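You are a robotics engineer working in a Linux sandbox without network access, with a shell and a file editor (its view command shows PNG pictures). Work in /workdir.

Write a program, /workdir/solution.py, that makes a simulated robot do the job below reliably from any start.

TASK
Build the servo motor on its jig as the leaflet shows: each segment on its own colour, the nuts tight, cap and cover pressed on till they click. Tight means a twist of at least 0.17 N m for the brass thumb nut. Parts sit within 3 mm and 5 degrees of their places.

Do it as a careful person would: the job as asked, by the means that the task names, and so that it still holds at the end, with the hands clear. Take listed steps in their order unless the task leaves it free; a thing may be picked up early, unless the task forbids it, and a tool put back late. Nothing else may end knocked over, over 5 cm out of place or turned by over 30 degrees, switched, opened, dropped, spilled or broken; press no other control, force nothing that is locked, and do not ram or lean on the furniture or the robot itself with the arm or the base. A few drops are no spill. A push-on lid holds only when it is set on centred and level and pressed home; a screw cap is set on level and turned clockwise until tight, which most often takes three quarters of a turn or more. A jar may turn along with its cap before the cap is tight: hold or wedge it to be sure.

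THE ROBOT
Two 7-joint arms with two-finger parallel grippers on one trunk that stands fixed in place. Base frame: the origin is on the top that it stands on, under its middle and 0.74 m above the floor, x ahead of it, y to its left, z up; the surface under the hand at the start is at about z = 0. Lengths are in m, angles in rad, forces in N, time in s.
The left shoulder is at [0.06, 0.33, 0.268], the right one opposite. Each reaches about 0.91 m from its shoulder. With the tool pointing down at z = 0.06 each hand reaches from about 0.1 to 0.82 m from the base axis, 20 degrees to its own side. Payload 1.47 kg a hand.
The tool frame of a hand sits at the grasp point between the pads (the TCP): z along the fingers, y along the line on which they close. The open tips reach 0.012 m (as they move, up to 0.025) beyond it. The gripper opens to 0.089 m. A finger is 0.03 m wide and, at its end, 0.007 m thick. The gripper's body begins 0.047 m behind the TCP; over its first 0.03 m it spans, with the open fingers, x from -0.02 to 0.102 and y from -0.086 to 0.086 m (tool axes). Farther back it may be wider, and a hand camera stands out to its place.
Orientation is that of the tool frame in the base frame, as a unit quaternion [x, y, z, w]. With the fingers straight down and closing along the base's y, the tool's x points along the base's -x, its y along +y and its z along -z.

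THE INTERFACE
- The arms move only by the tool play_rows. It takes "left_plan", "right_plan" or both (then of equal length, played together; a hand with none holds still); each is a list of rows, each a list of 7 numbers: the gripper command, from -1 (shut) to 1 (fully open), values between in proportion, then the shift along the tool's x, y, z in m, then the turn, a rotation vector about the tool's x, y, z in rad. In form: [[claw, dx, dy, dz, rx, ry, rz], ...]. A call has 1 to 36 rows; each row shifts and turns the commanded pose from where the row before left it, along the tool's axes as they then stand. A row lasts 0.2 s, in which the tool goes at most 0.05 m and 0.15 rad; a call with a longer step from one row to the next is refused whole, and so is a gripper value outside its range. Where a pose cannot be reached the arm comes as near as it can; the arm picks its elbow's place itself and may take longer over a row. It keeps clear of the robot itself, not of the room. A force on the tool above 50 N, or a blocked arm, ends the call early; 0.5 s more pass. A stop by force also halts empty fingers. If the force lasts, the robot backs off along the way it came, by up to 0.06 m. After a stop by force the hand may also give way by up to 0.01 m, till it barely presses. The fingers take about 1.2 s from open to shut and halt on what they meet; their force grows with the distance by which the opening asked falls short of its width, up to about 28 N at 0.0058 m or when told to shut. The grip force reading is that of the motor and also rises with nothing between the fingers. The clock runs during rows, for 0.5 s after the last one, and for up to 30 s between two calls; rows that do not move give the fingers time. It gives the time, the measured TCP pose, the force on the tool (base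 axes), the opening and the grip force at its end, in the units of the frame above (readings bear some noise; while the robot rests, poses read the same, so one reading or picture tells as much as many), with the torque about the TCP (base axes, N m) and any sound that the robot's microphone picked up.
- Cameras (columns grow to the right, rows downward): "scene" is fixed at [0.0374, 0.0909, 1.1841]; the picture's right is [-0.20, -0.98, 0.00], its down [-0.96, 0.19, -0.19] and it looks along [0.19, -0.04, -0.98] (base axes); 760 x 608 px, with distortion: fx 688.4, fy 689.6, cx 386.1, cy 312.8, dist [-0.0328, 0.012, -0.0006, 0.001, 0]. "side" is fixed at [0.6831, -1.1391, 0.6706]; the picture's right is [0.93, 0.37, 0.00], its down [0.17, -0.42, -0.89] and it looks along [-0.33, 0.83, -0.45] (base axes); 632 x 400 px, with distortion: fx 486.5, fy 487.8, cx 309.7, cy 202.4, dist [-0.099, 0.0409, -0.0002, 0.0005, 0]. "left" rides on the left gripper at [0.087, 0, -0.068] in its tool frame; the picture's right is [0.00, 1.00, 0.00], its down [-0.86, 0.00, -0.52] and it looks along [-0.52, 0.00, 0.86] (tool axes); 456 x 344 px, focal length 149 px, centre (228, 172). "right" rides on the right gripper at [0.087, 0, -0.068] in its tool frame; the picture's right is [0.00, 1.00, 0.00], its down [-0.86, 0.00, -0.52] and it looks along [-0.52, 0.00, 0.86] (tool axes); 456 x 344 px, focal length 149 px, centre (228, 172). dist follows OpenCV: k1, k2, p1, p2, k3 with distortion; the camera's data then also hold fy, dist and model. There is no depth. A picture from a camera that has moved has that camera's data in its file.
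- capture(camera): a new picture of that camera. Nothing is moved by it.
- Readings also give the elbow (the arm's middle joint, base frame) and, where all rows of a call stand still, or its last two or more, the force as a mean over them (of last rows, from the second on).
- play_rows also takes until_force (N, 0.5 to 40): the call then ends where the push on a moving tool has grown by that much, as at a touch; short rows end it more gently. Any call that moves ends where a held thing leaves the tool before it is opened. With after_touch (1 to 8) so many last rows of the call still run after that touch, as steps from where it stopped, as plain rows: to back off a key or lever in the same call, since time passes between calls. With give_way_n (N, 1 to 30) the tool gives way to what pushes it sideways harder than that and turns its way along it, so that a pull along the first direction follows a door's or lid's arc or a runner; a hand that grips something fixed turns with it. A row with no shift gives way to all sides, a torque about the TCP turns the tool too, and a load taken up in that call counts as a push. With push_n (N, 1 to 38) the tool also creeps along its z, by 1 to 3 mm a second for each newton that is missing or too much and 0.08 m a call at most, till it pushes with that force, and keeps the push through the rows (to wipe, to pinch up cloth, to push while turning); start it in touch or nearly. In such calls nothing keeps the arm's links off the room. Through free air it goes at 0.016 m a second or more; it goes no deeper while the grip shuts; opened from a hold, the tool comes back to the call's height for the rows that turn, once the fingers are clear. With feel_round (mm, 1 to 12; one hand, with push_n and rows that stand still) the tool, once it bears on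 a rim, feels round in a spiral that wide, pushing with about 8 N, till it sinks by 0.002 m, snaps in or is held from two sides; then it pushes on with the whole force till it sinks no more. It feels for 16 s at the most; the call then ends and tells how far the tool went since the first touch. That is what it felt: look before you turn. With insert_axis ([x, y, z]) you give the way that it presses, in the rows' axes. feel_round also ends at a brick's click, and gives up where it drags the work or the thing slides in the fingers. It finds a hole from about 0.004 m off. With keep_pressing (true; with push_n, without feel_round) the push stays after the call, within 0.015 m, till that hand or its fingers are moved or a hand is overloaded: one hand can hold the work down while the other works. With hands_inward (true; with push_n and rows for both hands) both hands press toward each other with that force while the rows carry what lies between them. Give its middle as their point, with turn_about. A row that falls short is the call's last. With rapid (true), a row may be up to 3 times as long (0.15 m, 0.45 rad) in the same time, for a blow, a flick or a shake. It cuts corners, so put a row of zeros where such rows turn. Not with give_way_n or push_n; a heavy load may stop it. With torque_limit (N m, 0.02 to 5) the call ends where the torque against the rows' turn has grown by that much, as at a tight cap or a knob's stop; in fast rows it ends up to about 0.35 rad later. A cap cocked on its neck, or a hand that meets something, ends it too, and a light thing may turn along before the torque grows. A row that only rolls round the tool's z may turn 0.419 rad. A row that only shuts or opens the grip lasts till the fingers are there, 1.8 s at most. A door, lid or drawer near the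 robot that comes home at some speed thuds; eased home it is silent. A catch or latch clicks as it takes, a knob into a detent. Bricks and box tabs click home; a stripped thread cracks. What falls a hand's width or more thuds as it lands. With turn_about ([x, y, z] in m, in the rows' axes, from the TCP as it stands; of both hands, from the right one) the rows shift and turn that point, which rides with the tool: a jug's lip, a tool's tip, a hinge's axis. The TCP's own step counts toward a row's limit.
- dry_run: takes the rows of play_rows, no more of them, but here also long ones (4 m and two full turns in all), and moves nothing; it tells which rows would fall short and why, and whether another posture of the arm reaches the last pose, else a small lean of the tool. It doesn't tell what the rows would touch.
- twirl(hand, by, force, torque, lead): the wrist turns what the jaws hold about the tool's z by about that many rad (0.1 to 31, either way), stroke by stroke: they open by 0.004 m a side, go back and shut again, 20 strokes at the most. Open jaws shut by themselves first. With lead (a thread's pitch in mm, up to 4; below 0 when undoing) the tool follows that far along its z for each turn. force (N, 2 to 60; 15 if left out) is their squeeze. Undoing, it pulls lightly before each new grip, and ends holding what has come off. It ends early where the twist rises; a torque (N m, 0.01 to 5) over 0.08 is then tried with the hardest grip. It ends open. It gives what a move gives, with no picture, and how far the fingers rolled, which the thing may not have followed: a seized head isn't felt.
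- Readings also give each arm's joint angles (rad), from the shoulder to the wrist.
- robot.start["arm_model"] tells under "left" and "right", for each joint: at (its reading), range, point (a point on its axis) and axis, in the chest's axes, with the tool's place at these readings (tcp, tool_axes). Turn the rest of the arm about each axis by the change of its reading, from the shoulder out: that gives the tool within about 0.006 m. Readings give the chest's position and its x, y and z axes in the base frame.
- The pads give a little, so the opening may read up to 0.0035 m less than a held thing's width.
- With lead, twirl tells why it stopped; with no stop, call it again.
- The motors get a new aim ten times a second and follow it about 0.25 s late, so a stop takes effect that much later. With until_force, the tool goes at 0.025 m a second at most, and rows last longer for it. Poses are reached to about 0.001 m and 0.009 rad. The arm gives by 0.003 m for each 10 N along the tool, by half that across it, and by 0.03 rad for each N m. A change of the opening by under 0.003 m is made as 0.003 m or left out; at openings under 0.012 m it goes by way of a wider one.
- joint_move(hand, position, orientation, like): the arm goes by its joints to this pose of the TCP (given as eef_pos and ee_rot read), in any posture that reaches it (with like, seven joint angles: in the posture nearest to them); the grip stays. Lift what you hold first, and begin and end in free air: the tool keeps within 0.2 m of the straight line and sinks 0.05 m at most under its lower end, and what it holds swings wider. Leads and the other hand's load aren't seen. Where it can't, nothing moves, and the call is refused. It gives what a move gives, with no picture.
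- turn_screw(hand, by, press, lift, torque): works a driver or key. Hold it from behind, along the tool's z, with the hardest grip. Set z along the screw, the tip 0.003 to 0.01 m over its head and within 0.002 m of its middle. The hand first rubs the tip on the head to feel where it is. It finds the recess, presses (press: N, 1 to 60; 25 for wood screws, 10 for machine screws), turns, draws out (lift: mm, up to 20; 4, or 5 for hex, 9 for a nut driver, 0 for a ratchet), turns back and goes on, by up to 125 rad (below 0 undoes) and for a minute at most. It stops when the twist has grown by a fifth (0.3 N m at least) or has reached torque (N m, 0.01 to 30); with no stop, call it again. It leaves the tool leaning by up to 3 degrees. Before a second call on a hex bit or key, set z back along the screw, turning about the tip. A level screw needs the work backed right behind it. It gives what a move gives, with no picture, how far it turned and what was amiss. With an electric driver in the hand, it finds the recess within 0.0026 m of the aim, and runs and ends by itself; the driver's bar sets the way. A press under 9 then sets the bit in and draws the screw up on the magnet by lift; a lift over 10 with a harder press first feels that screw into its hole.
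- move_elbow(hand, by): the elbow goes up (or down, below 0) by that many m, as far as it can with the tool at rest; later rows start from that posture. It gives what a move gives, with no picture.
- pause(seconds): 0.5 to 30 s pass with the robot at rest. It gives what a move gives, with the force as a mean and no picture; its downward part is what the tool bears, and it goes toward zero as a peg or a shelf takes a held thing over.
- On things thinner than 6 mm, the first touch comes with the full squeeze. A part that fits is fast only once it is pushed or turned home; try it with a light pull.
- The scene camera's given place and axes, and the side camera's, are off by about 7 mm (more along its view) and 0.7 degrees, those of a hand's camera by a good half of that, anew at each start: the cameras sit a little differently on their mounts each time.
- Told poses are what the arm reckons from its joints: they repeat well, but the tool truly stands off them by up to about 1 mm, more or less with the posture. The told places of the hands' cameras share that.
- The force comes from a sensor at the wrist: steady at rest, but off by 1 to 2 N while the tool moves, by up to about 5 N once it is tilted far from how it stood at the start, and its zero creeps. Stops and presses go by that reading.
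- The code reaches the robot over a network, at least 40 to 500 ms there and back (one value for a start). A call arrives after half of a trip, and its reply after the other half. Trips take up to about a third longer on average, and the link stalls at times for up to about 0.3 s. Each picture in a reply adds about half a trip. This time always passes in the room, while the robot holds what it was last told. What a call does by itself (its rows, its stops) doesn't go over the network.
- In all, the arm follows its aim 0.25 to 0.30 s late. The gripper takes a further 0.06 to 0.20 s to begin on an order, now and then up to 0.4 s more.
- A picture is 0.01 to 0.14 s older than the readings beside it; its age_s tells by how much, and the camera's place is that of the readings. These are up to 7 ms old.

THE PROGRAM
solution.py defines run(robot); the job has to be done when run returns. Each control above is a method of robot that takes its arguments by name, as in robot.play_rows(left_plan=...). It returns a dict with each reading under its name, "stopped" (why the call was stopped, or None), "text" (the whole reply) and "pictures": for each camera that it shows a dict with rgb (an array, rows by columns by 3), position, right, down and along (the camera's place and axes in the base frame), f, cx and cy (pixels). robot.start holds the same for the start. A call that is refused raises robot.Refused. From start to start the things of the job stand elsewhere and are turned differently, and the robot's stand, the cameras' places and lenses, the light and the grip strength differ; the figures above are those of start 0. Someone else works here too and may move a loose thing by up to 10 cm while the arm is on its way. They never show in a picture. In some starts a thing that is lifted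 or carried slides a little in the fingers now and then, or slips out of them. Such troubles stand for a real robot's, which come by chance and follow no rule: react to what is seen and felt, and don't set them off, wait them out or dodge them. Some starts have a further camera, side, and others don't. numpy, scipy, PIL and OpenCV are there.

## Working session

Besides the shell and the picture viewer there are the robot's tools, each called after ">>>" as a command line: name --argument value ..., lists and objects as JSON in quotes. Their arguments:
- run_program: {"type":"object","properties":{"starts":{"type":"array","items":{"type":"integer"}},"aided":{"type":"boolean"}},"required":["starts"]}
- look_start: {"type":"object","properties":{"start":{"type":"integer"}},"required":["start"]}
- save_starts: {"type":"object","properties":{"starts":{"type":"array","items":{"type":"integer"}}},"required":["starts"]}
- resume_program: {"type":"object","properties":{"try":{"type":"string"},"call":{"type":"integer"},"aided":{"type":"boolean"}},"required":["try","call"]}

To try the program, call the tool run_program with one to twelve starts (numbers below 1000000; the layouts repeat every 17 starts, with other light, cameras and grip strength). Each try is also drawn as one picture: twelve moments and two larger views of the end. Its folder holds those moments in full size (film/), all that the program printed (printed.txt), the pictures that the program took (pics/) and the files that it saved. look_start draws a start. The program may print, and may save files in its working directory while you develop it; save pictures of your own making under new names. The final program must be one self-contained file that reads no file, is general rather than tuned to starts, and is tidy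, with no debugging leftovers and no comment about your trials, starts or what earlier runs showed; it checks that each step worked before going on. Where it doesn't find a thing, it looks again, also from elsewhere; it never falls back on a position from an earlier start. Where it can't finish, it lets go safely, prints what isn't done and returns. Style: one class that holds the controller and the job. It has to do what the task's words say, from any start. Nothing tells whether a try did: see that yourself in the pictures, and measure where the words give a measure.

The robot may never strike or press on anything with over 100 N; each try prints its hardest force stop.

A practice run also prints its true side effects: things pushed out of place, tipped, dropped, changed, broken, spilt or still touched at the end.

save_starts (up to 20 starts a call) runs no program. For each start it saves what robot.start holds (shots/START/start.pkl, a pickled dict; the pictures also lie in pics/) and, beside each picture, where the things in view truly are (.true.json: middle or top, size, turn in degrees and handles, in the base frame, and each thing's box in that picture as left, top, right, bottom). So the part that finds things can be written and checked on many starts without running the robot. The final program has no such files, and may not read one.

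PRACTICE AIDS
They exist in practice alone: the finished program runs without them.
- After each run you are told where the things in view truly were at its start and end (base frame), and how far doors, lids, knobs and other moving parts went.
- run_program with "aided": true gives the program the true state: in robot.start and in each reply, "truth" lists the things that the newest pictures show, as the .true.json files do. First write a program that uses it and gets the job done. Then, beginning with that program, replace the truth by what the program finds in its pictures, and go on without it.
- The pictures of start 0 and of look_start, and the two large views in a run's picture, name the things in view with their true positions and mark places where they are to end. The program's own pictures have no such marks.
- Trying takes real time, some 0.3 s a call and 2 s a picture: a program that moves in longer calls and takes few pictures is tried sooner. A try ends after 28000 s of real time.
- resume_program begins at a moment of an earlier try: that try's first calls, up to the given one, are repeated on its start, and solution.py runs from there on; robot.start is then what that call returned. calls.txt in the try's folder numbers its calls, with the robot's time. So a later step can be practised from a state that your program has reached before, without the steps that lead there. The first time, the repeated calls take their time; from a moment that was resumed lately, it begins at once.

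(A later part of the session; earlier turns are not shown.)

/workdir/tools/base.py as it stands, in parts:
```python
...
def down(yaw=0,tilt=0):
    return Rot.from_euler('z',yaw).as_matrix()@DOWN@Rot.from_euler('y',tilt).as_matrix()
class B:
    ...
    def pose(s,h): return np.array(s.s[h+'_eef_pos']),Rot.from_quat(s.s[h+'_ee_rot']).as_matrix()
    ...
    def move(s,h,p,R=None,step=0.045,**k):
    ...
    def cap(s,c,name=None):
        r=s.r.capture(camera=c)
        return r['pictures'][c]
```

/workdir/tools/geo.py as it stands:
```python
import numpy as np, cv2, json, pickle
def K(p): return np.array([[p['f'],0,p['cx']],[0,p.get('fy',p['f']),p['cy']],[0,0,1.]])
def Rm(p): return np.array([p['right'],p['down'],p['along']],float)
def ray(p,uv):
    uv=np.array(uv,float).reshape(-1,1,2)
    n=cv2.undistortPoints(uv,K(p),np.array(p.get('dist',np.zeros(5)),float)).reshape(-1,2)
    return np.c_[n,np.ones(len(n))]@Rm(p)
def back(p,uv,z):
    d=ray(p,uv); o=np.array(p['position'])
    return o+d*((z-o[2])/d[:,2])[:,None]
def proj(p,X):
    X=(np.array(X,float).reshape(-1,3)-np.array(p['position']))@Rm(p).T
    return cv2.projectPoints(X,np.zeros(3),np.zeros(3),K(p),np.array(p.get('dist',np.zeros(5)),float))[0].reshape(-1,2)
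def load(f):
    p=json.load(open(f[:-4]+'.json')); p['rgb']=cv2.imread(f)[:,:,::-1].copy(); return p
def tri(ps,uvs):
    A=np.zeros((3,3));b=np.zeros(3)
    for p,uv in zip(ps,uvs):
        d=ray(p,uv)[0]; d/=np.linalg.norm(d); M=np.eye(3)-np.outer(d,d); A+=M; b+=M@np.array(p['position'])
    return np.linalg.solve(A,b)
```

>>> run_program --starts '[0]'

```text
start 0: the program ran to its end; ended at 36 s after 37 calls; force stops 0; side effects: none; picture: runs/003_start0/film.png
truly, at the start (base frame, m): motor bearing middle [0.169, 0.106, 0.005], turned 122.0 degrees; motor bearing middle [0.465, 0.078, 0.005], turned -80.0 degrees; yellow stator segment middle [0.329, 0.353, 0.026], turned 98.0 degrees; green stator segment middle [0.44, -0.007, 0.026], turned -22.0 degrees; red stator segment middle [0.354, 0.257, 0.026], turned 170.0 degrees; yellow stator segment middle [0.247, 0.526, 0.026], turned -173.0 degrees; green stator segment middle [0.209, 0.354, 0.026], turned 116.0 degrees; red stator segment middle [0.291, 0.172, 0.026], turned -33.0 degrees; orange bus ring middle [0.452, 0.333, 0.005], turned 64.0 degrees; blue stator housing middle [0.151, -0.071, 0.034], turned -170.0 degrees; servo rotor middle [0.079, -0.17, 0.07], turned -94.0 degrees; front shield middle [0.426, -0.364, 0.014], turned 91.0 degrees; brown lip seal middle [0.292, -0.245, 0.005], turned -33.0 degrees; black shaft spacer middle [0.548, -0.343, 0.005], turned 97.0 degrees; toothed pulley middle [0.143, -0.433, 0.011], turned 170.0 degrees; brass thumb nut middle [0.248, -0.102, 0.007], turned -54.0 degrees
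truly, at the end (base frame, m): motor bearing middle [0.169, 0.106, 0.005], turned 122.0 degrees; motor bearing middle [0.465, 0.078, 0.005], turned -80.0 degrees; yellow stator segment middle [0.329, 0.353, 0.026], turned 98.0 degrees; green stator segment middle [0.44, -0.007, 0.026], turned -22.0 degrees; red stator segment middle [0.354, 0.257, 0.026], turned 170.0 degrees; yellow stator segment middle [0.247, 0.526, 0.026], turned -173.0 degrees; green stator segment middle [0.209, 0.354, 0.026], turned 116.0 degrees; red stator segment middle [0.291, 0.172, 0.026], turned -33.0 degrees; orange bus ring middle [0.452, 0.333, 0.005], turned 64.0 degrees; blue stator housing middle [0.151, -0.071, 0.034], turned -170.0 degrees; servo rotor middle [0.079, -0.17, 0.07], turned -94.0 degrees; front shield middle [0.426, -0.364, 0.014], turned 91.0 degrees; brown lip seal middle [0.292, -0.245, 0.005], turned -33.0 degrees; black shaft spacer middle [0.548, -0.343, 0.005], turned 97.0 degrees; toothed pulley middle [0.143, -0.433, 0.011], turned 170.0 degrees; brass thumb nut middle [0.248, -0.102, 0.007], turned -54.0 degrees
[0.6305 0.08   0.2981] [0.632, 0.382, 0.127, 1.632, -1.094, 0.689, -1.676]
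[0.6305 0.     0.2981] [0.52, 0.213, 0.089, 1.866, -1.108, 0.532, -1.703]
[ 0.6305 -0.08    0.2981] [0.415, 0.084, 0.026, 2.042, -1.133, 0.377, -1.754]
short right [ 0.6305 -0.16    0.2981] [ 0.0001  0.0016 -0.0012]
[ 0.6305 -0.16    0.2981] [0.318, -0.007, -0.051, 2.169, -1.143, 0.234, -1.841]
short right [0.5948 0.08   0.2379] [-0.0004 -0.0018  0.0011]
[0.5948 0.08   0.2379] [0.618, 0.361, 0.173, 1.799, -1.283, 0.656, -1.435]
[0.5948 0.     0.2379] [0.522, 0.206, 0.124, 2.009, -1.339, 0.524, -1.422]
[ 0.5948 -0.08    0.2379] [0.422, 0.079, 0.045, 2.171, -1.454, 0.368, -1.391]
[ 0.5948 -0.16    0.2379] [0.314, -0.007, -0.049, 2.272, -1.576, 0.202, -1.398]
[0.5617 0.08   0.182 ] [0.675, 0.391, 0.152, 1.895, -1.412, 0.661, -1.234]
[0.5617 0.     0.182 ] [0.588, 0.23, 0.093, 2.11, -1.546, 0.529, -1.155]
[ 0.5617 -0.08    0.182 ] [0.49, 0.105, 0.016, 2.262, -1.719, 0.398, -1.079]
[ 0.5617 -0.16    0.182 ] [0.384, 0.017, -0.072, 2.351, -1.958, 0.267, -0.97]
[0.895, 0.012, -0.089, 2.234, 0.0, 0.894, -2.332]
[0.86, -0.056, -0.075, 2.313, 0.002, 0.887, -1.564]
[0.822, -0.124, -0.012, 2.382, -0.009, 0.883, -0.728]
[0.78, -0.143, 0.082, 2.403, 0.016, 0.885, 0.113]
[0.738, -0.115, 0.166, 2.377, 0.028, 0.876, 0.888]
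```

```bash
cd /workdir; cat runs/003_start0/printed.txt | head -3; ls runs/003_start0/pics | grep png | tr '\n' ' '; python3 - <<'E'
import sys,glob; sys.path.insert(0,'/workdir/tools')
from geo import *
fs=sorted(glob.glob('/workdir/runs/003_start0/pics/*right.png'))[1:13]
ps=[load(f) for f in fs]
# rectify on the leaflet plane, nearest camera wins
o=np.array([0.511,0.152,0.033]); u=np.array([0.013,-0.414,0]); u/=np.linalg.norm(u); v=np.array([0.147,0.006,0.245]); v-=u*(u@v); v/=np.linalg.norm(v)
res=0.00022
U,V=np.meshgrid(np.arange(-0.01,0.42,res),np.arange(0.29,-0.01,-res))
X=o+U[...,None]*u+V[...,None]*v
out=np.zeros(U.shape+(3,),np.uint8); best=np.full(U.shape,-1.)
for p in ps:
    c=(X-np.array(p['position']))@Rm(p).T
    px=p['f']*c[...,0]/c[...,2]+p['cx']; py=p['f']*c[...,1]/c[...,2]+p['cy']
    w=1/np.linalg.norm(c,axis=-1)*((py>2)&(py<190)&(px>2)&(px<453))
    im=cv2.remap(p['rgb'],px.astype('f4'),py.astype('f4'),cv2.INTER_LANCZOS4)
    m=w>best; out[m]=im[m]; best[m]=w[m]
cv2.imwrite('/workdir/v/leaf.png',out[:,:,::-1])
E
```

```text
[0.6305 0.08   0.2981] [0.632, 0.382, 0.127, 1.632, -1.094, 0.689, -1.676]
[0.6305 0.     0.2981] [0.52, 0.213, 0.089, 1.866, -1.108, 0.532, -1.703]
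[ 0.6305 -0.08    0.2981] [0.415, 0.084, 0.026, 2.042, -1.133, 0.377, -1.754]
000_left.png 000_right.png 000_scene.png 000_side.png 004_right.png 006_right.png 008_right.png 010_right.png 013_right.png 015_right.png 017_right.png 019_right.png 022_right.png 024_right.png 026_right.png 028_right.png 033_right.png 036_right.png 038_right.png 040_right.png 043_right.png 
```

View /workdir/v/leaf.png

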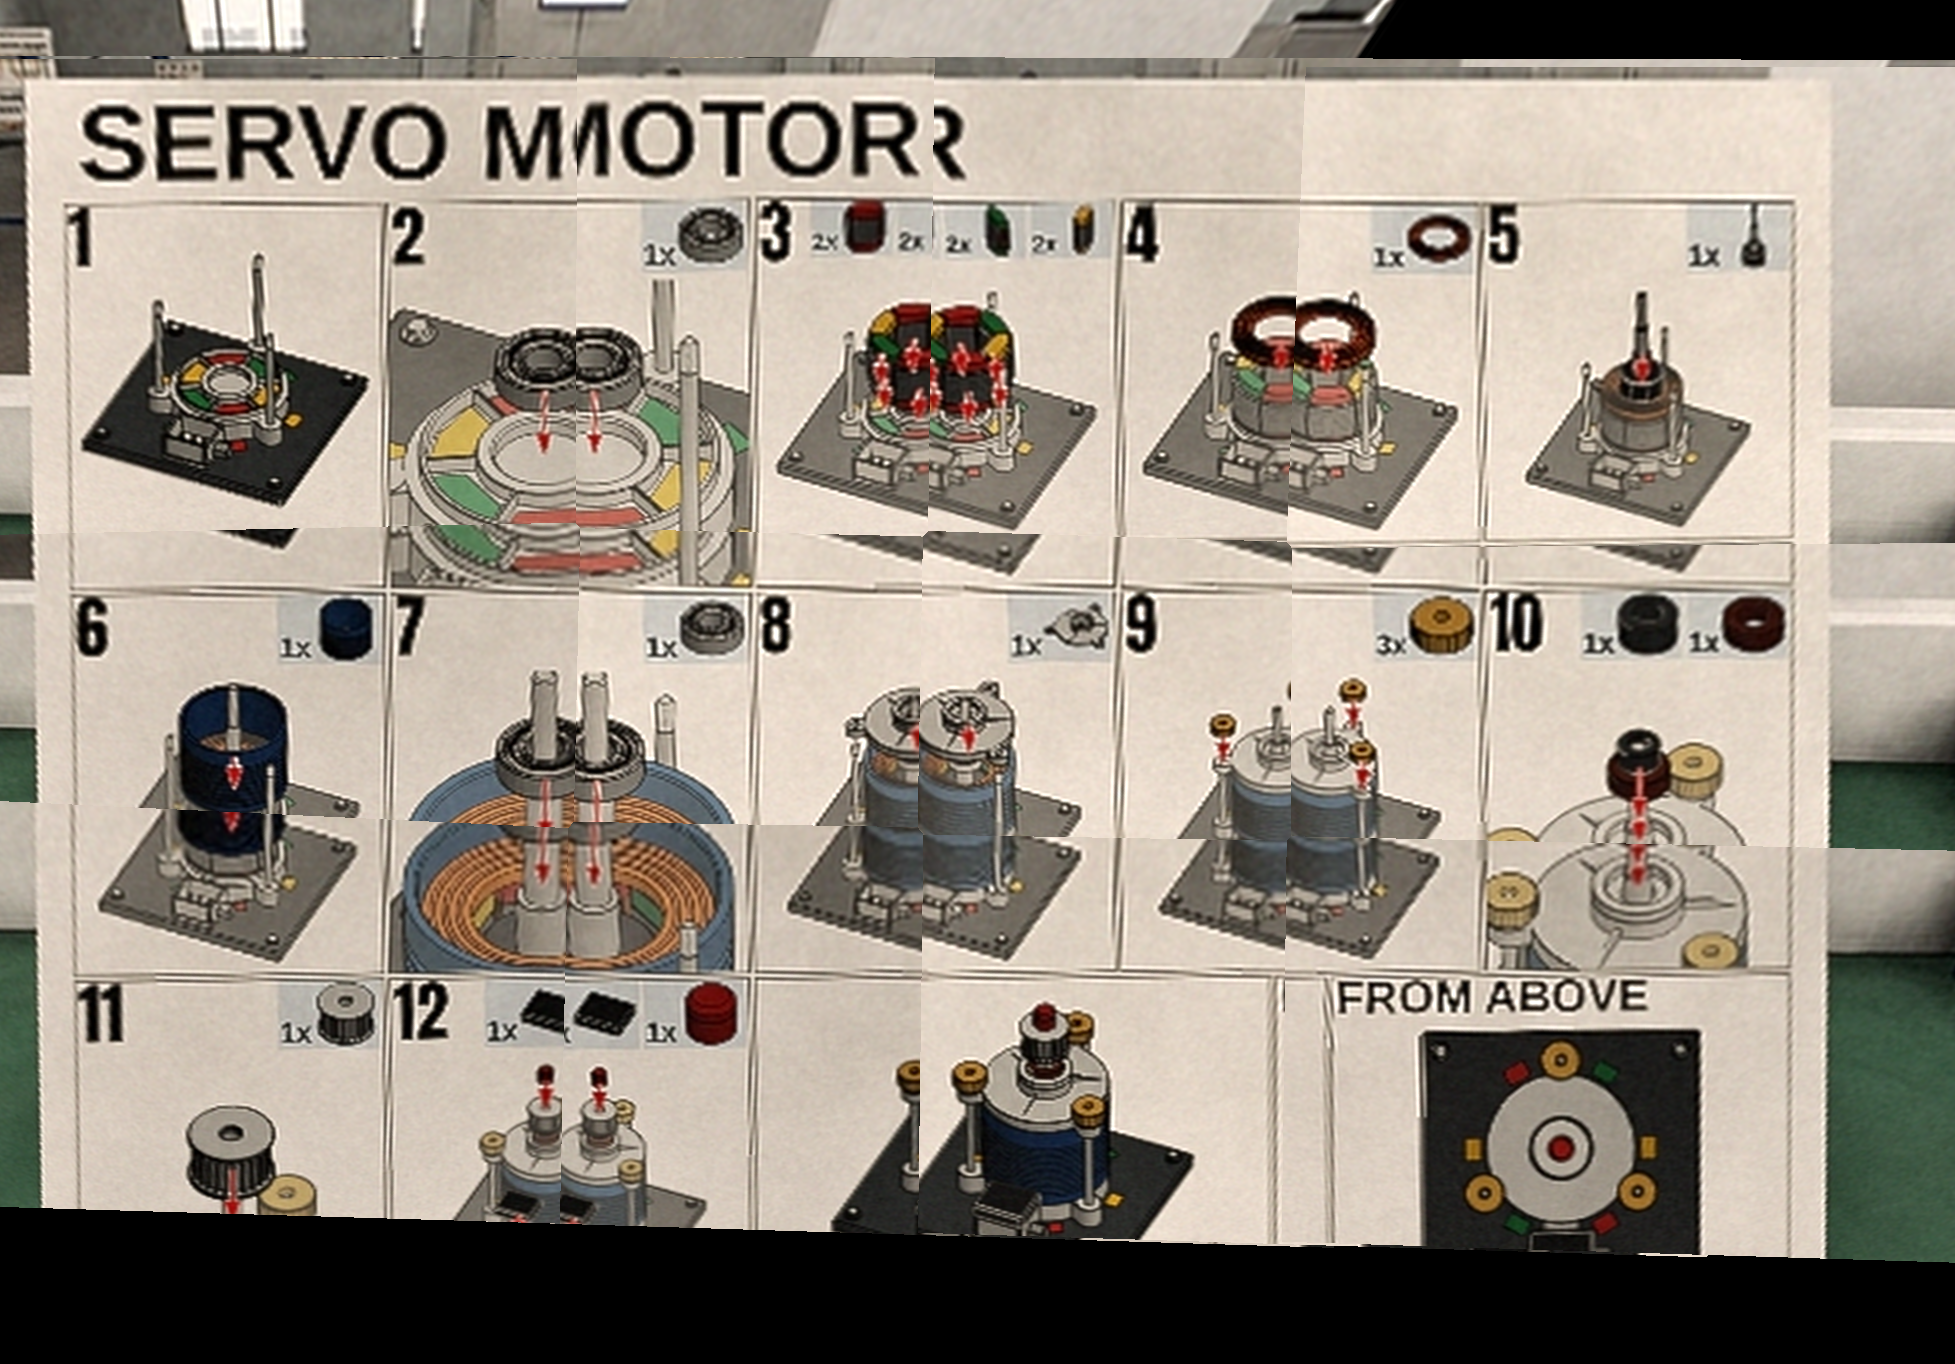

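```bash
cd /workdir; python3 - <<'E'
import sys,glob; sys.path.insert(0,'/workdir/tools')
from geo import *
fs=sorted(glob.glob('/workdir/runs/003_start0/pics/*right.png'))
a=[cv2.imread(fs[i]) for i in (8,9,11,12)]
def c(im,x0,y0,x1,y1,s): return cv2.resize(im[y0:y1,x0:x1][::-1,::-1],None,fx=s,fy=s,interpolation=cv2.INTER_LANCZOS4)
cv2.imwrite('v/a.png',np.vstack([c(a[0],60,0,380,170,5),c(a[1],100,0,420,130,5)]))
a=[cv2.imread(f) for f in fs[13:17]]
a=[cv2.resize(i[30:230,110:350],None,fx=3.6,fy=3.6,interpolation=cv2.INTER_LANCZOS4) for i in a]
cv2.imwrite('v/b.png',np.vstack([np.hstack(a[:2]),np.hstack(a[2:])]))
E
```

```text
(no output)
```

View /workdir/v/a.png

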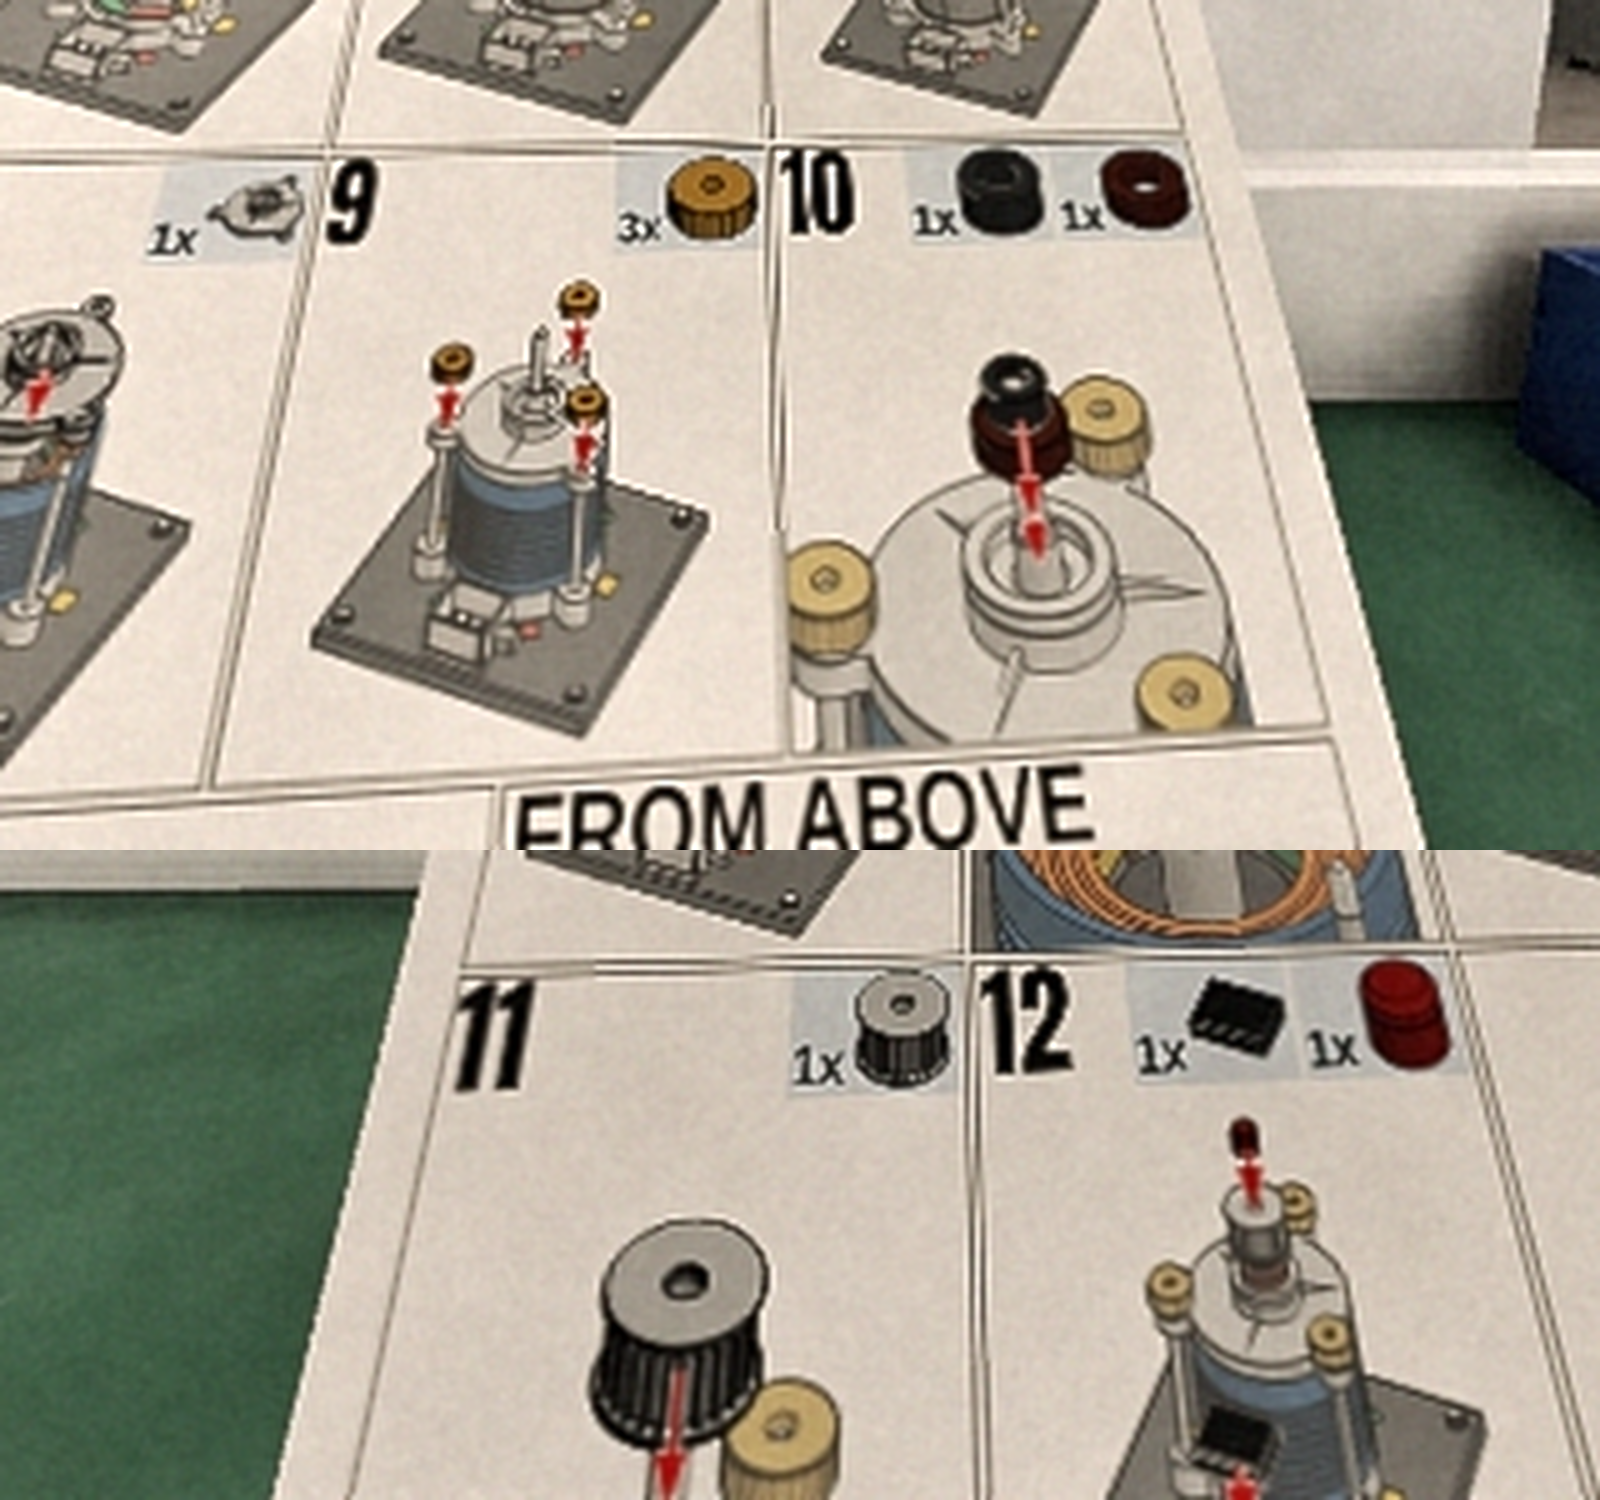

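View /workdir/v/b.png

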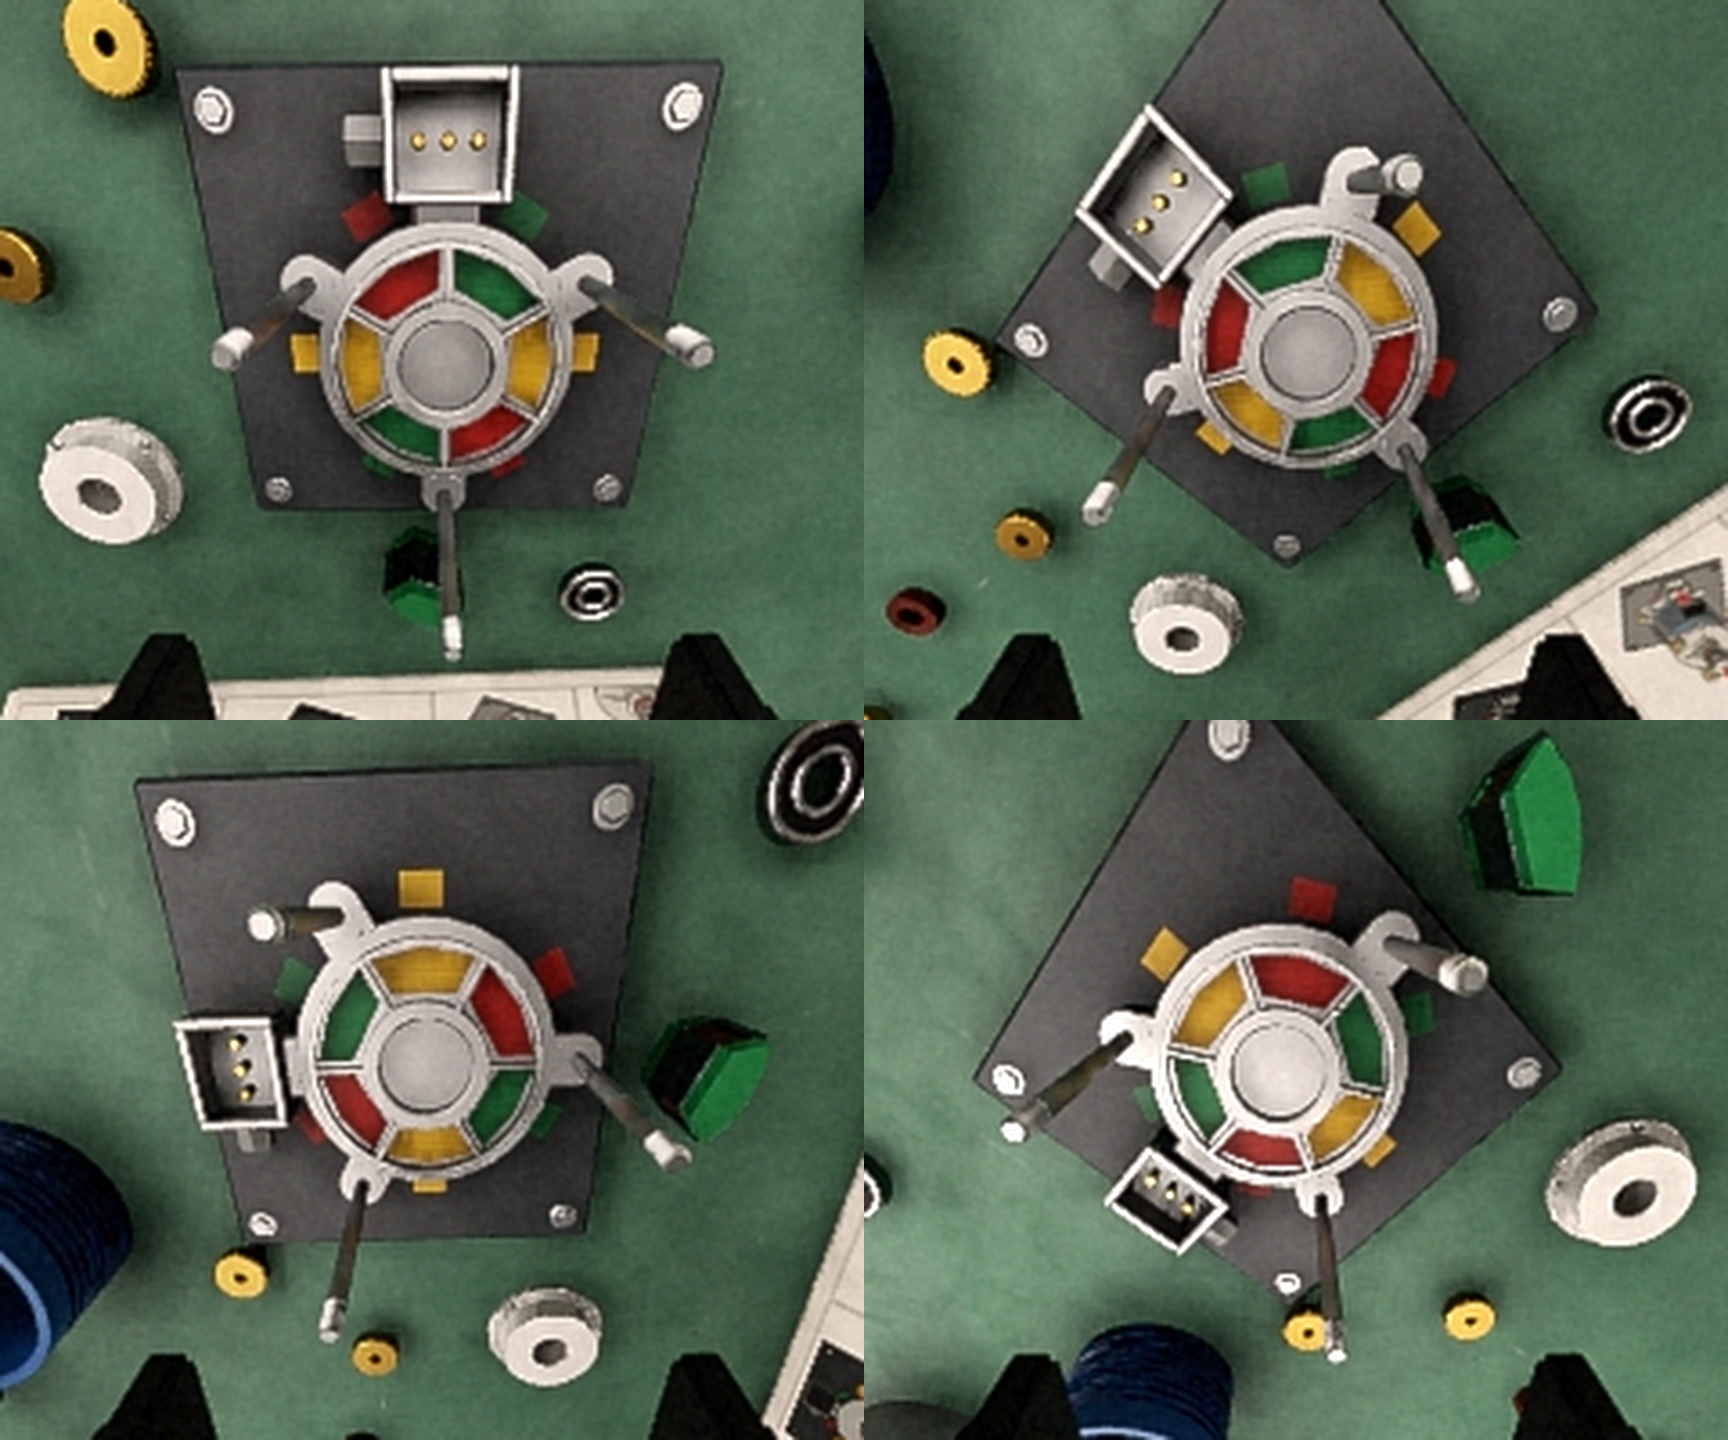

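```bash
cd /workdir; cat > solution.py <<'E'
import sys,os,time
sys.path.insert(0,'/workdir/tools')
from base import *
import cv2,json
def run(robot):
    b=B(robot)
    def view(h,name,t,yaw,tilt,ang,dist):
        # camera at dist from t, elevation ang
        R=down(yaw,tilt)
        d=np.array([np.cos(yaw)*np.cos(ang),np.sin(yaw)*np.cos(ang),-np.sin(ang)])
        cam=np.array(t)-d*dist
        p=cam-R@np.array([0.087,0,-0.068])
        p0,_=b.pose(h)
        b.move(h,[p0[0],p0[1],0.26])
        b.move(h,[p[0],p[1],0.26],R)
        b.move(h,p,R)
        c=b.cap(h)
        X=np.array([c['right'],c['down'],c['along']])@(np.array(t)-c['position'])
        u,v=int(c['cx']+c['f']*X[0]/X[2]),int(c['cy']+c['f']*X[1]/X[2])
        cv2.imwrite(name+'.png',c['rgb'][:,:,::-1])
        json.dump({k:(x.tolist() if hasattr(x,'tolist') else x) for k,x in c.items() if k!='rgb'}|{'uv':[u,v]},open(name+'.json','w'))
        print(name,p,u,v)
    for n,t,yaw in [('seg',(0.247,0.526,0.026),0.12),('seg2',(0.329,0.353,0.026),0.14),('cover',(0.446,0.419,0.006),0.5),('cap',(0.203,0.186,0.006),-1.2),('bear',(0.169,0.106,0.005),-1.4),('ring',(0.452,0.333,0.005),0)]:
        view('left',n+'_s',t,yaw,-1.0,0.75,0.085 if 'seg' not in n and n!='ring' else 0.10)
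        view('left',n+'_t',t,yaw,-0.2,1.45,0.09)
    b.move('left',[0.3,0.35,0.3]); b.move('left',[0.25,0.45,0.3],down())
    for n,t,yaw in [('shield',(0.426,-0.364,0.014),0),('spacer',(0.548,-0.343,0.005),0),('seal',(0.292,-0.245,0.005),0.3),('nut',(0.307,-0.349,0.007),0.),('pulley',(0.143,-0.433,0.011),-2.0)]:
        view('right',n+'_s',t,yaw,-1.0 if n!='pulley' else -0.3,0.75 if n!='pulley' else 0.9,0.085 if n not in('shield','pulley') else 0.12)
        view('right',n+'_t',t,yaw,-0.2,1.45,0.09)
    view('right','hous_s',(0.151,-0.071,0.034),2.6,-0.9,0.6,0.17)
    view('right','rotor_s',(0.079,-0.17,0.06),3.0,-1.0,0.25,0.17)
    view('right','jig_s',(0.341,-0.007,0.06),1.57,-1.0,0.3,0.2)
E
```

```text
(no output)
```

>>> run_program --starts '[0]'

```text
start 0: the program ran to its end; ended at 126 s after 102 calls; force stops 0; side effects: none; picture: runs/004_start0/film.png
truly, at the start (base frame, m): motor bearing middle [0.169, 0.106, 0.005], turned 122.0 degrees; motor bearing middle [0.465, 0.078, 0.005], turned -80.0 degrees; yellow stator segment middle [0.329, 0.353, 0.026], turned 98.0 degrees; green stator segment middle [0.44, -0.007, 0.026], turned -22.0 degrees; red stator segment middle [0.354, 0.257, 0.026], turned 170.0 degrees; yellow stator segment middle [0.247, 0.526, 0.026], turned -173.0 degrees; green stator segment middle [0.209, 0.354, 0.026], turned 116.0 degrees; red stator segment middle [0.291, 0.172, 0.026], turned -33.0 degrees; orange bus ring middle [0.452, 0.333, 0.005], turned 64.0 degrees; blue stator housing middle [0.151, -0.071, 0.034], turned -170.0 degrees; servo rotor middle [0.079, -0.17, 0.07], turned -94.0 degrees; front shield middle [0.426, -0.364, 0.014], turned 91.0 degrees; brown lip seal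 middle [0.292, -0.245, 0.005], turned -33.0 degrees; black shaft spacer middle [0.548, -0.343, 0.005], turned 97.0 degrees; toothed pulley middle [0.143, -0.433, 0.011], turned 170.0 degrees; brass thumb nut middle [0.248, -0.102, 0.007], turned -54.0 degrees
truly, at the end (base frame, m): motor bearing middle [0.169, 0.106, 0.005], turned 122.0 degrees; motor bearing middle [0.465, 0.078, 0.005], turned -80.0 degrees; yellow stator segment middle [0.329, 0.353, 0.026], turned 98.0 degrees; green stator segment middle [0.44, -0.007, 0.026], turned -22.0 degrees; red stator segment middle [0.354, 0.257, 0.026], turned 170.0 degrees; yellow stator segment middle [0.247, 0.526, 0.026], turned -173.0 degrees; green stator segment middle [0.209, 0.354, 0.026], turned 116.0 degrees; red stator segment middle [0.291, 0.172, 0.026], turned -33.0 degrees; orange bus ring middle [0.452, 0.333, 0.005], turned 64.0 degrees; blue stator housing middle [0.151, -0.071, 0.034], turned -170.0 degrees; servo rotor middle [0.079, -0.17, 0.07], turned -94.0 degrees; front shield middle [0.426, -0.364, 0.014], turned 91.0 degrees; brown lip seal middle [0.292, -0.245, 0.005], turned -33.0 degrees; black shaft spacer middle [0.548, -0.343, 0.005], turned 97.0 degrees; toothed pulley middle [0.143, -0.433, 0.011], turned 170.0 degrees; brass thumb nut middle [0.248, -0.102, 0.007], turned -54.0 degrees
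short left [0.2778 0.5297 0.26  ] [ 0.0204 -0.0483  0.0006]
short left [0.2778 0.5297 0.1306] [ 0.0215 -0.0476  0.1277]
seg_s [0.2778 0.5297 0.1306] 296 -117
seg_t [0.3343 0.5365 0.066 ] 226 66
short left [0.3598 0.3573 0.26  ] [-0.0014  0.0166  0.0011]
short left [0.3598 0.3573 0.1306] [-0.0005  0.017   0.1285]
seg2_s [0.3598 0.3573 0.1306] 199 -134
seg2_t [0.4161 0.3653 0.066 ] 228 66
cover_s [0.4829 0.4392 0.1004] 228 40
cover_t [0.5232 0.4612 0.046 ] 226 63
short left [0.2182 0.1468 0.26  ] [ 0.0742  0.0732 -0.0006]
short left [0.2182 0.1468 0.1004] [0.0742 0.0719 0.1577]
cap_s [0.2182 0.1468 0.1004] 158 -109
cap_t [0.2349 0.104  0.046 ] 230 66
short left [0.1761 0.0646 0.26  ] [0.0065 0.0037 0.0004]
short left [0.1761 0.0646 0.0994] [0.0075 0.0024 0.1597]
bear_s [0.1761 0.0646 0.0994] 221 -178
bear_t [0.1839 0.0193 0.045 ] 228 63
ring_s [0.4831 0.333  0.1096] 226 39
ring_t [0.5399 0.333  0.045 ] 228 67
short left [0.3  0.35 0.3 ] [-0.0009 -0.0009 -0.0018]
short right [ 0.4424 -0.364   0.1323] [ 0.0007 -0.0006  0.0289]
shield_s [ 0.4424 -0.364   0.1323] 229 -6
shield_t [ 0.5139 -0.364   0.054 ] 226 64
spacer_s [ 0.59   -0.343   0.0994] 225 38
spacer_t [ 0.6359 -0.343   0.045 ] 227 68
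short right [ 0.3322 -0.2326  0.0994] [-0.0004  0.0002  0.1017]
seal_s [ 0.3322 -0.2326  0.0994] 226 -183
seal_t [ 0.376 -0.219  0.045] 227 64
short right [ 0.349  -0.349   0.1014] [ 0.0007 -0.0001  0.0983]
nut_s [ 0.349  -0.349   0.1014] 228 -178
nut_t [ 0.3949 -0.349   0.047 ] 226 63
short right [ 0.1311 -0.459   0.26  ] [ 0.0265  0.0102 -0.0005]
short right [ 0.1311 -0.459   0.0657] [0.0264 0.0102 0.1936]
pulley_s [ 0.1311 -0.459   0.0657] 219 85
pulley_t [ 0.1064 -0.513   0.051 ] 228 65
short right [ 0.1792 -0.088   0.26  ] [-0.0679 -0.4013 -0.0001]
short right [ 0.1792 -0.088   0.1559] [-0.0679 -0.4013  0.104 ]
hous_s [ 0.1792 -0.088   0.1559] 29522 70151
short right [ 0.1389 -0.1785  0.26  ] [-0.0276 -0.3108 -0.0001]
short right [ 0.1389 -0.1785  0.1385] [-0.0276 -0.3108  0.1214]
rotor_s [ 0.1389 -0.1785  0.1385] -177 -484
short right [ 0.3409 -0.0938  0.26  ] [-0.2099 -0.3606 -0.0004]
short right [ 0.3409 -0.0938  0.1556] [-0.2098 -0.3607  0.1042]
jig_s [ 0.3409 -0.0938  0.1556] 430 906
```

```bash
cd /workdir; python3 - <<'E'
import cv2,json,numpy as np
d='runs/004_start0/'
L=['seg_t','seg2_t','cover_s','cover_t','cap_t','bear_t','ring_s','ring_t','shield_t','spacer_s','spacer_t','seal_t','nut_t','pulley_t','shield_s']
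ims=[]
for n in L:
    im=cv2.imread(d+n+'.png'); u,v=json.load(open(d+n+'.json'))['uv']
    r=100 if n.startswith(('ring','shield')) else 55
    im=cv2.copyMakeBorder(im,200,200,200,200,0)[v+200-r:v+200+r,u+200-r:u+200+r]
    im=cv2.resize(im[::-1,::-1],(360,360),interpolation=cv2.INTER_LANCZOS4)
    im=(255*(im/255.)**0.7).astype('u1')
    cv2.putText(im,n,(4,16),0,0.5,(255,255,255));ims.append(im)
cv2.imwrite('v/a.png',np.vstack([np.hstack(ims[i:i+5]) for i in (0,5,10)]))
E
```

```text
(no output)
```

View /workdir/v/a.png

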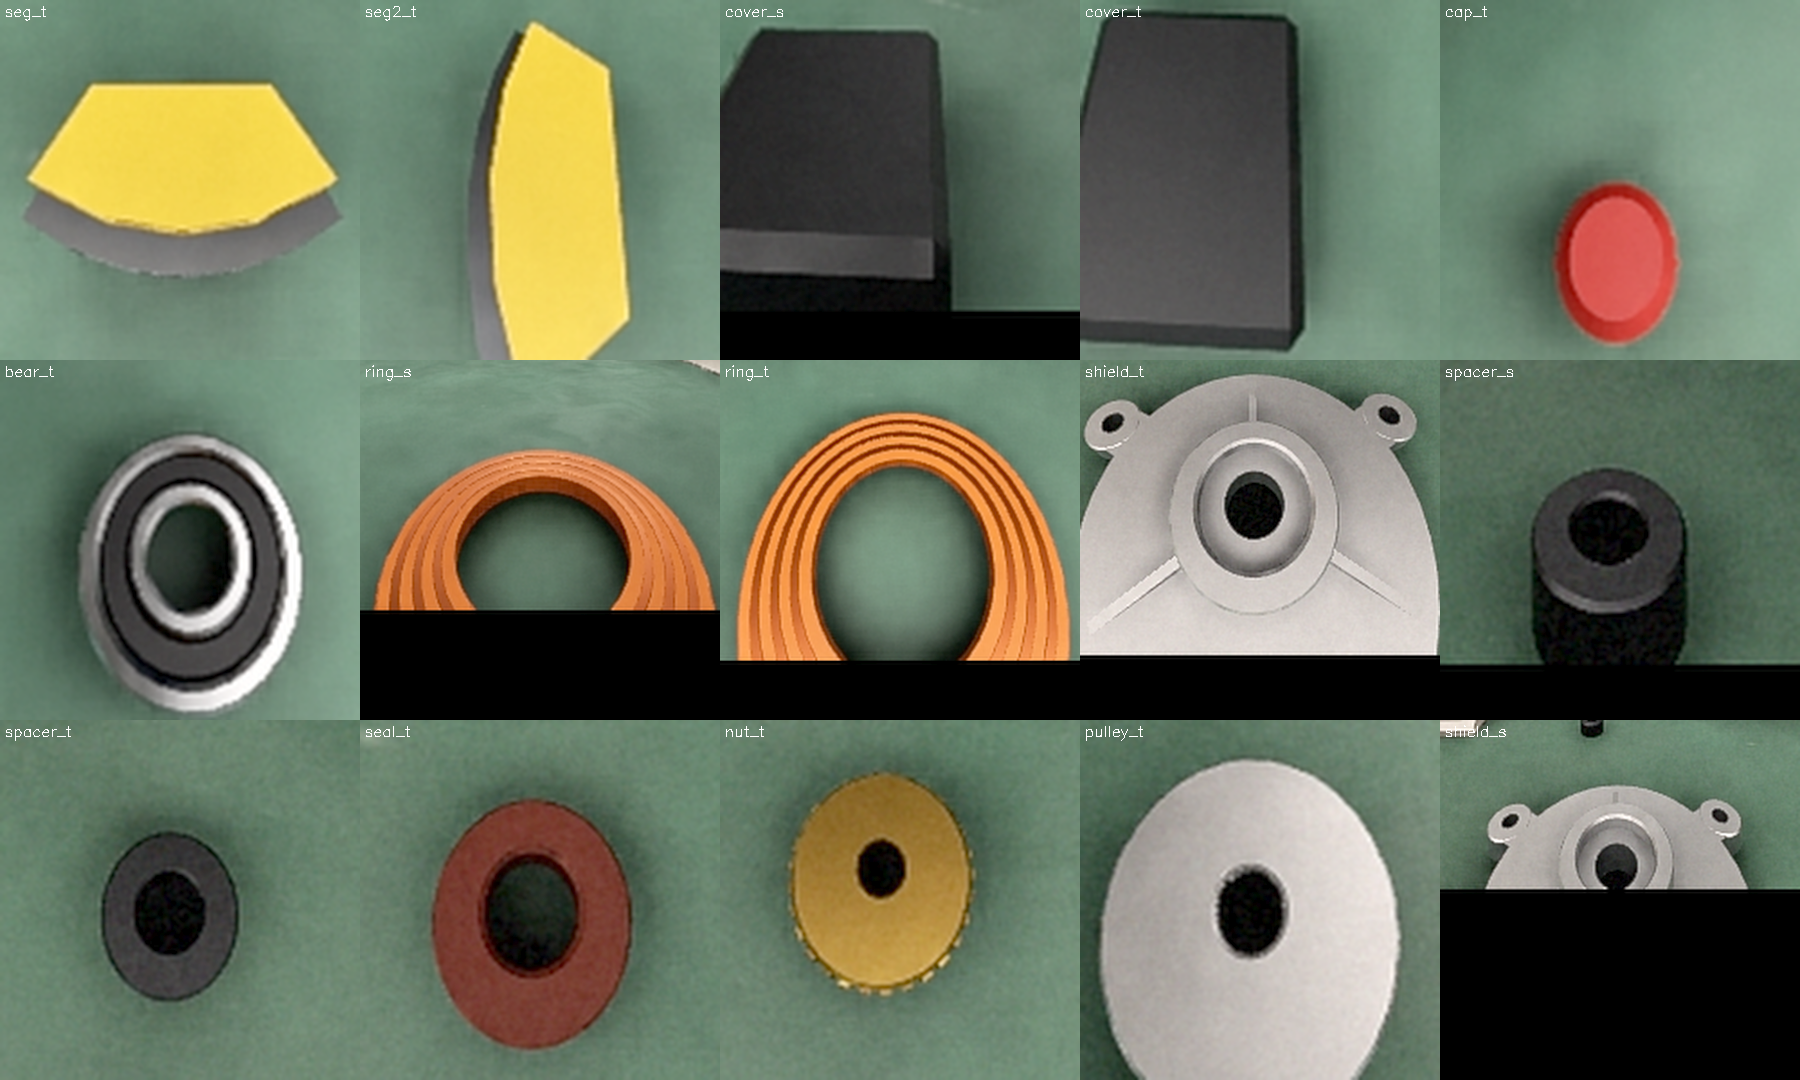

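```bash
cd /workdir
python3 - <<'E'
import pickle,json,numpy as np
from scipy.spatial.transform import Rotation as Rot
np.set_printoptions(precision=4,suppress=True,linewidth=200)
for s in (0,5):
  d=pickle.load(open(f'shots/{s}/start.pkl','rb'))
  for h in ('left','right'):
    m=d['arm_model'][h]
    P=np.array(m['point']);A=np.array(m['axis']);A/=np.linalg.norm(A,axis=1)[:,None];at=np.array(m['at'])
    R=np.eye(3);t=np.zeros(3);P0=[];A0=[]
    for i in range(7):
        P0.append(R@P[i]+t);A0.append(R@A[i])
        Q=Rot.from_rotvec(A[i]*(0-at[i])).as_matrix()
        t=t+R@(P[i]-Q@P[i]);R=R@Q
    print(h,np.array(P0).tolist().__class__);print(np.c_[P0,A0]);print(R@np.array(m['tcp'])+t,(R@np.array(m['tool_axes']).T).T.ravel())
  break
for s in range(17):
    T=json.load(open(f'shots/{s}/pics/000_scene.true.json'))['things']
    rl=[np.hypot(t['centre'][0]-.06,t['centre'][1]-.33) for t in T]; rr=[np.hypot(t['centre'][0]-.06,t['centre'][1]+.33) for t in T]
    print(s,set(tuple(t['foot_top_z'])[0] for t in T),set(t['tilt'] for t in T),'L',np.round([min(rl),max(rl[:9])],2),'R',np.round([min(rr),max(rr[9:])],2), 'mast',round(min(np.hypot(*t['centre'][:2]) for t in T),3), hash(str([t['size'] for t in T]))%1000)
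E
```

```text
left <class 'list'>
[[ 0.06    0.33    0.      0.      0.     -1.    ]
 [ 0.06    0.33    0.      0.      1.      0.    ]
 [ 0.0601  0.33    0.293  -0.      0.     -1.    ]
 [ 0.1126  0.33    0.293  -0.      1.     -0.    ]
 [ 0.0351  0.33    0.6355 -0.     -0.0001 -1.    ]
 [ 0.0351  0.33    0.6355  0.      1.      0.    ]
 [-0.0409  0.3301  0.7325 -0.     -0.     -1.    ]]
[-0.0409  0.3301  0.8823] [-1.      0.0002  0.     -0.0002 -1.      0.      0.      0.      1.    ]
right <class 'list'>
[[ 0.06   -0.33    0.      0.      0.      1.    ]
 [ 0.06   -0.33    0.     -0.      1.      0.    ]
 [ 0.06   -0.33    0.293  -0.      0.      1.    ]
 [ 0.1124 -0.33    0.293  -0.0001  1.      0.    ]
 [ 0.0349 -0.33    0.6355 -0.0002 -0.      1.    ]
 [ 0.0349 -0.33    0.6355 -0.      1.      0.    ]
 [-0.0412 -0.33    0.7325 -0.0001  0.      1.    ]]
[-0.0412 -0.3301  0.8823] [-1.     -0.     -0.0001  0.     -1.      0.     -0.0001  0.      1.    ]
0 {0.0} {0} L [0.15 0.51] R [0.13 0.49] mast 0.167 586
1 {0.0} {0} L [0.14 0.55] R [0.19 0.54] mast 0.17 586
2 {0.0} {0} L [0.27 0.56] R [0.17 0.45] mast 0.177 586
3 {0.0} {0} L [0.14 0.57] R [0.18 0.44] mast 0.16 586
4 {0.0} {0} L [0.16 0.72] R [0.14 0.72] mast 0.216 586
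5 {0.0} {0} L [0.25 0.64] R [0.2 0.5] mast 0.162 586
6 {0.0} {0} L [0.12 0.58] R [0.17 0.4 ] mast 0.225 586
7 {0.0} {0} L [0.21 0.63] R [0.16 0.53] mast 0.19 586
8 {0.0} {0} L [0.19 0.55] R [0.14 0.44] mast 0.268 586
9 {0.0} {0} L [0.19 0.57] R [0.15 0.51] mast 0.14 586
10 {0.0} {0} L [0.17 0.46] R [0.14 0.42] mast 0.104 586
11 {0.0} {0} L [0.18 0.56] R [0.25 0.41] mast 0.161 586
12 {0.0} {0} L [0.21 0.53] R [0.13 0.54] mast 0.169 586
13 {0.0} {0} L [0.28 0.74] R [0.15 0.47] mast 0.144 586
14 {0.0} {0} L [0.22 0.44] R [0.13 0.51] mast 0.096 586
15 {0.0} {0} L [0.2  0.51] R [0.15 0.51] mast 0.241 586
16 {0.0} {0} L [0.11 0.6 ] R [0.13 0.47] mast 0.236 586
```

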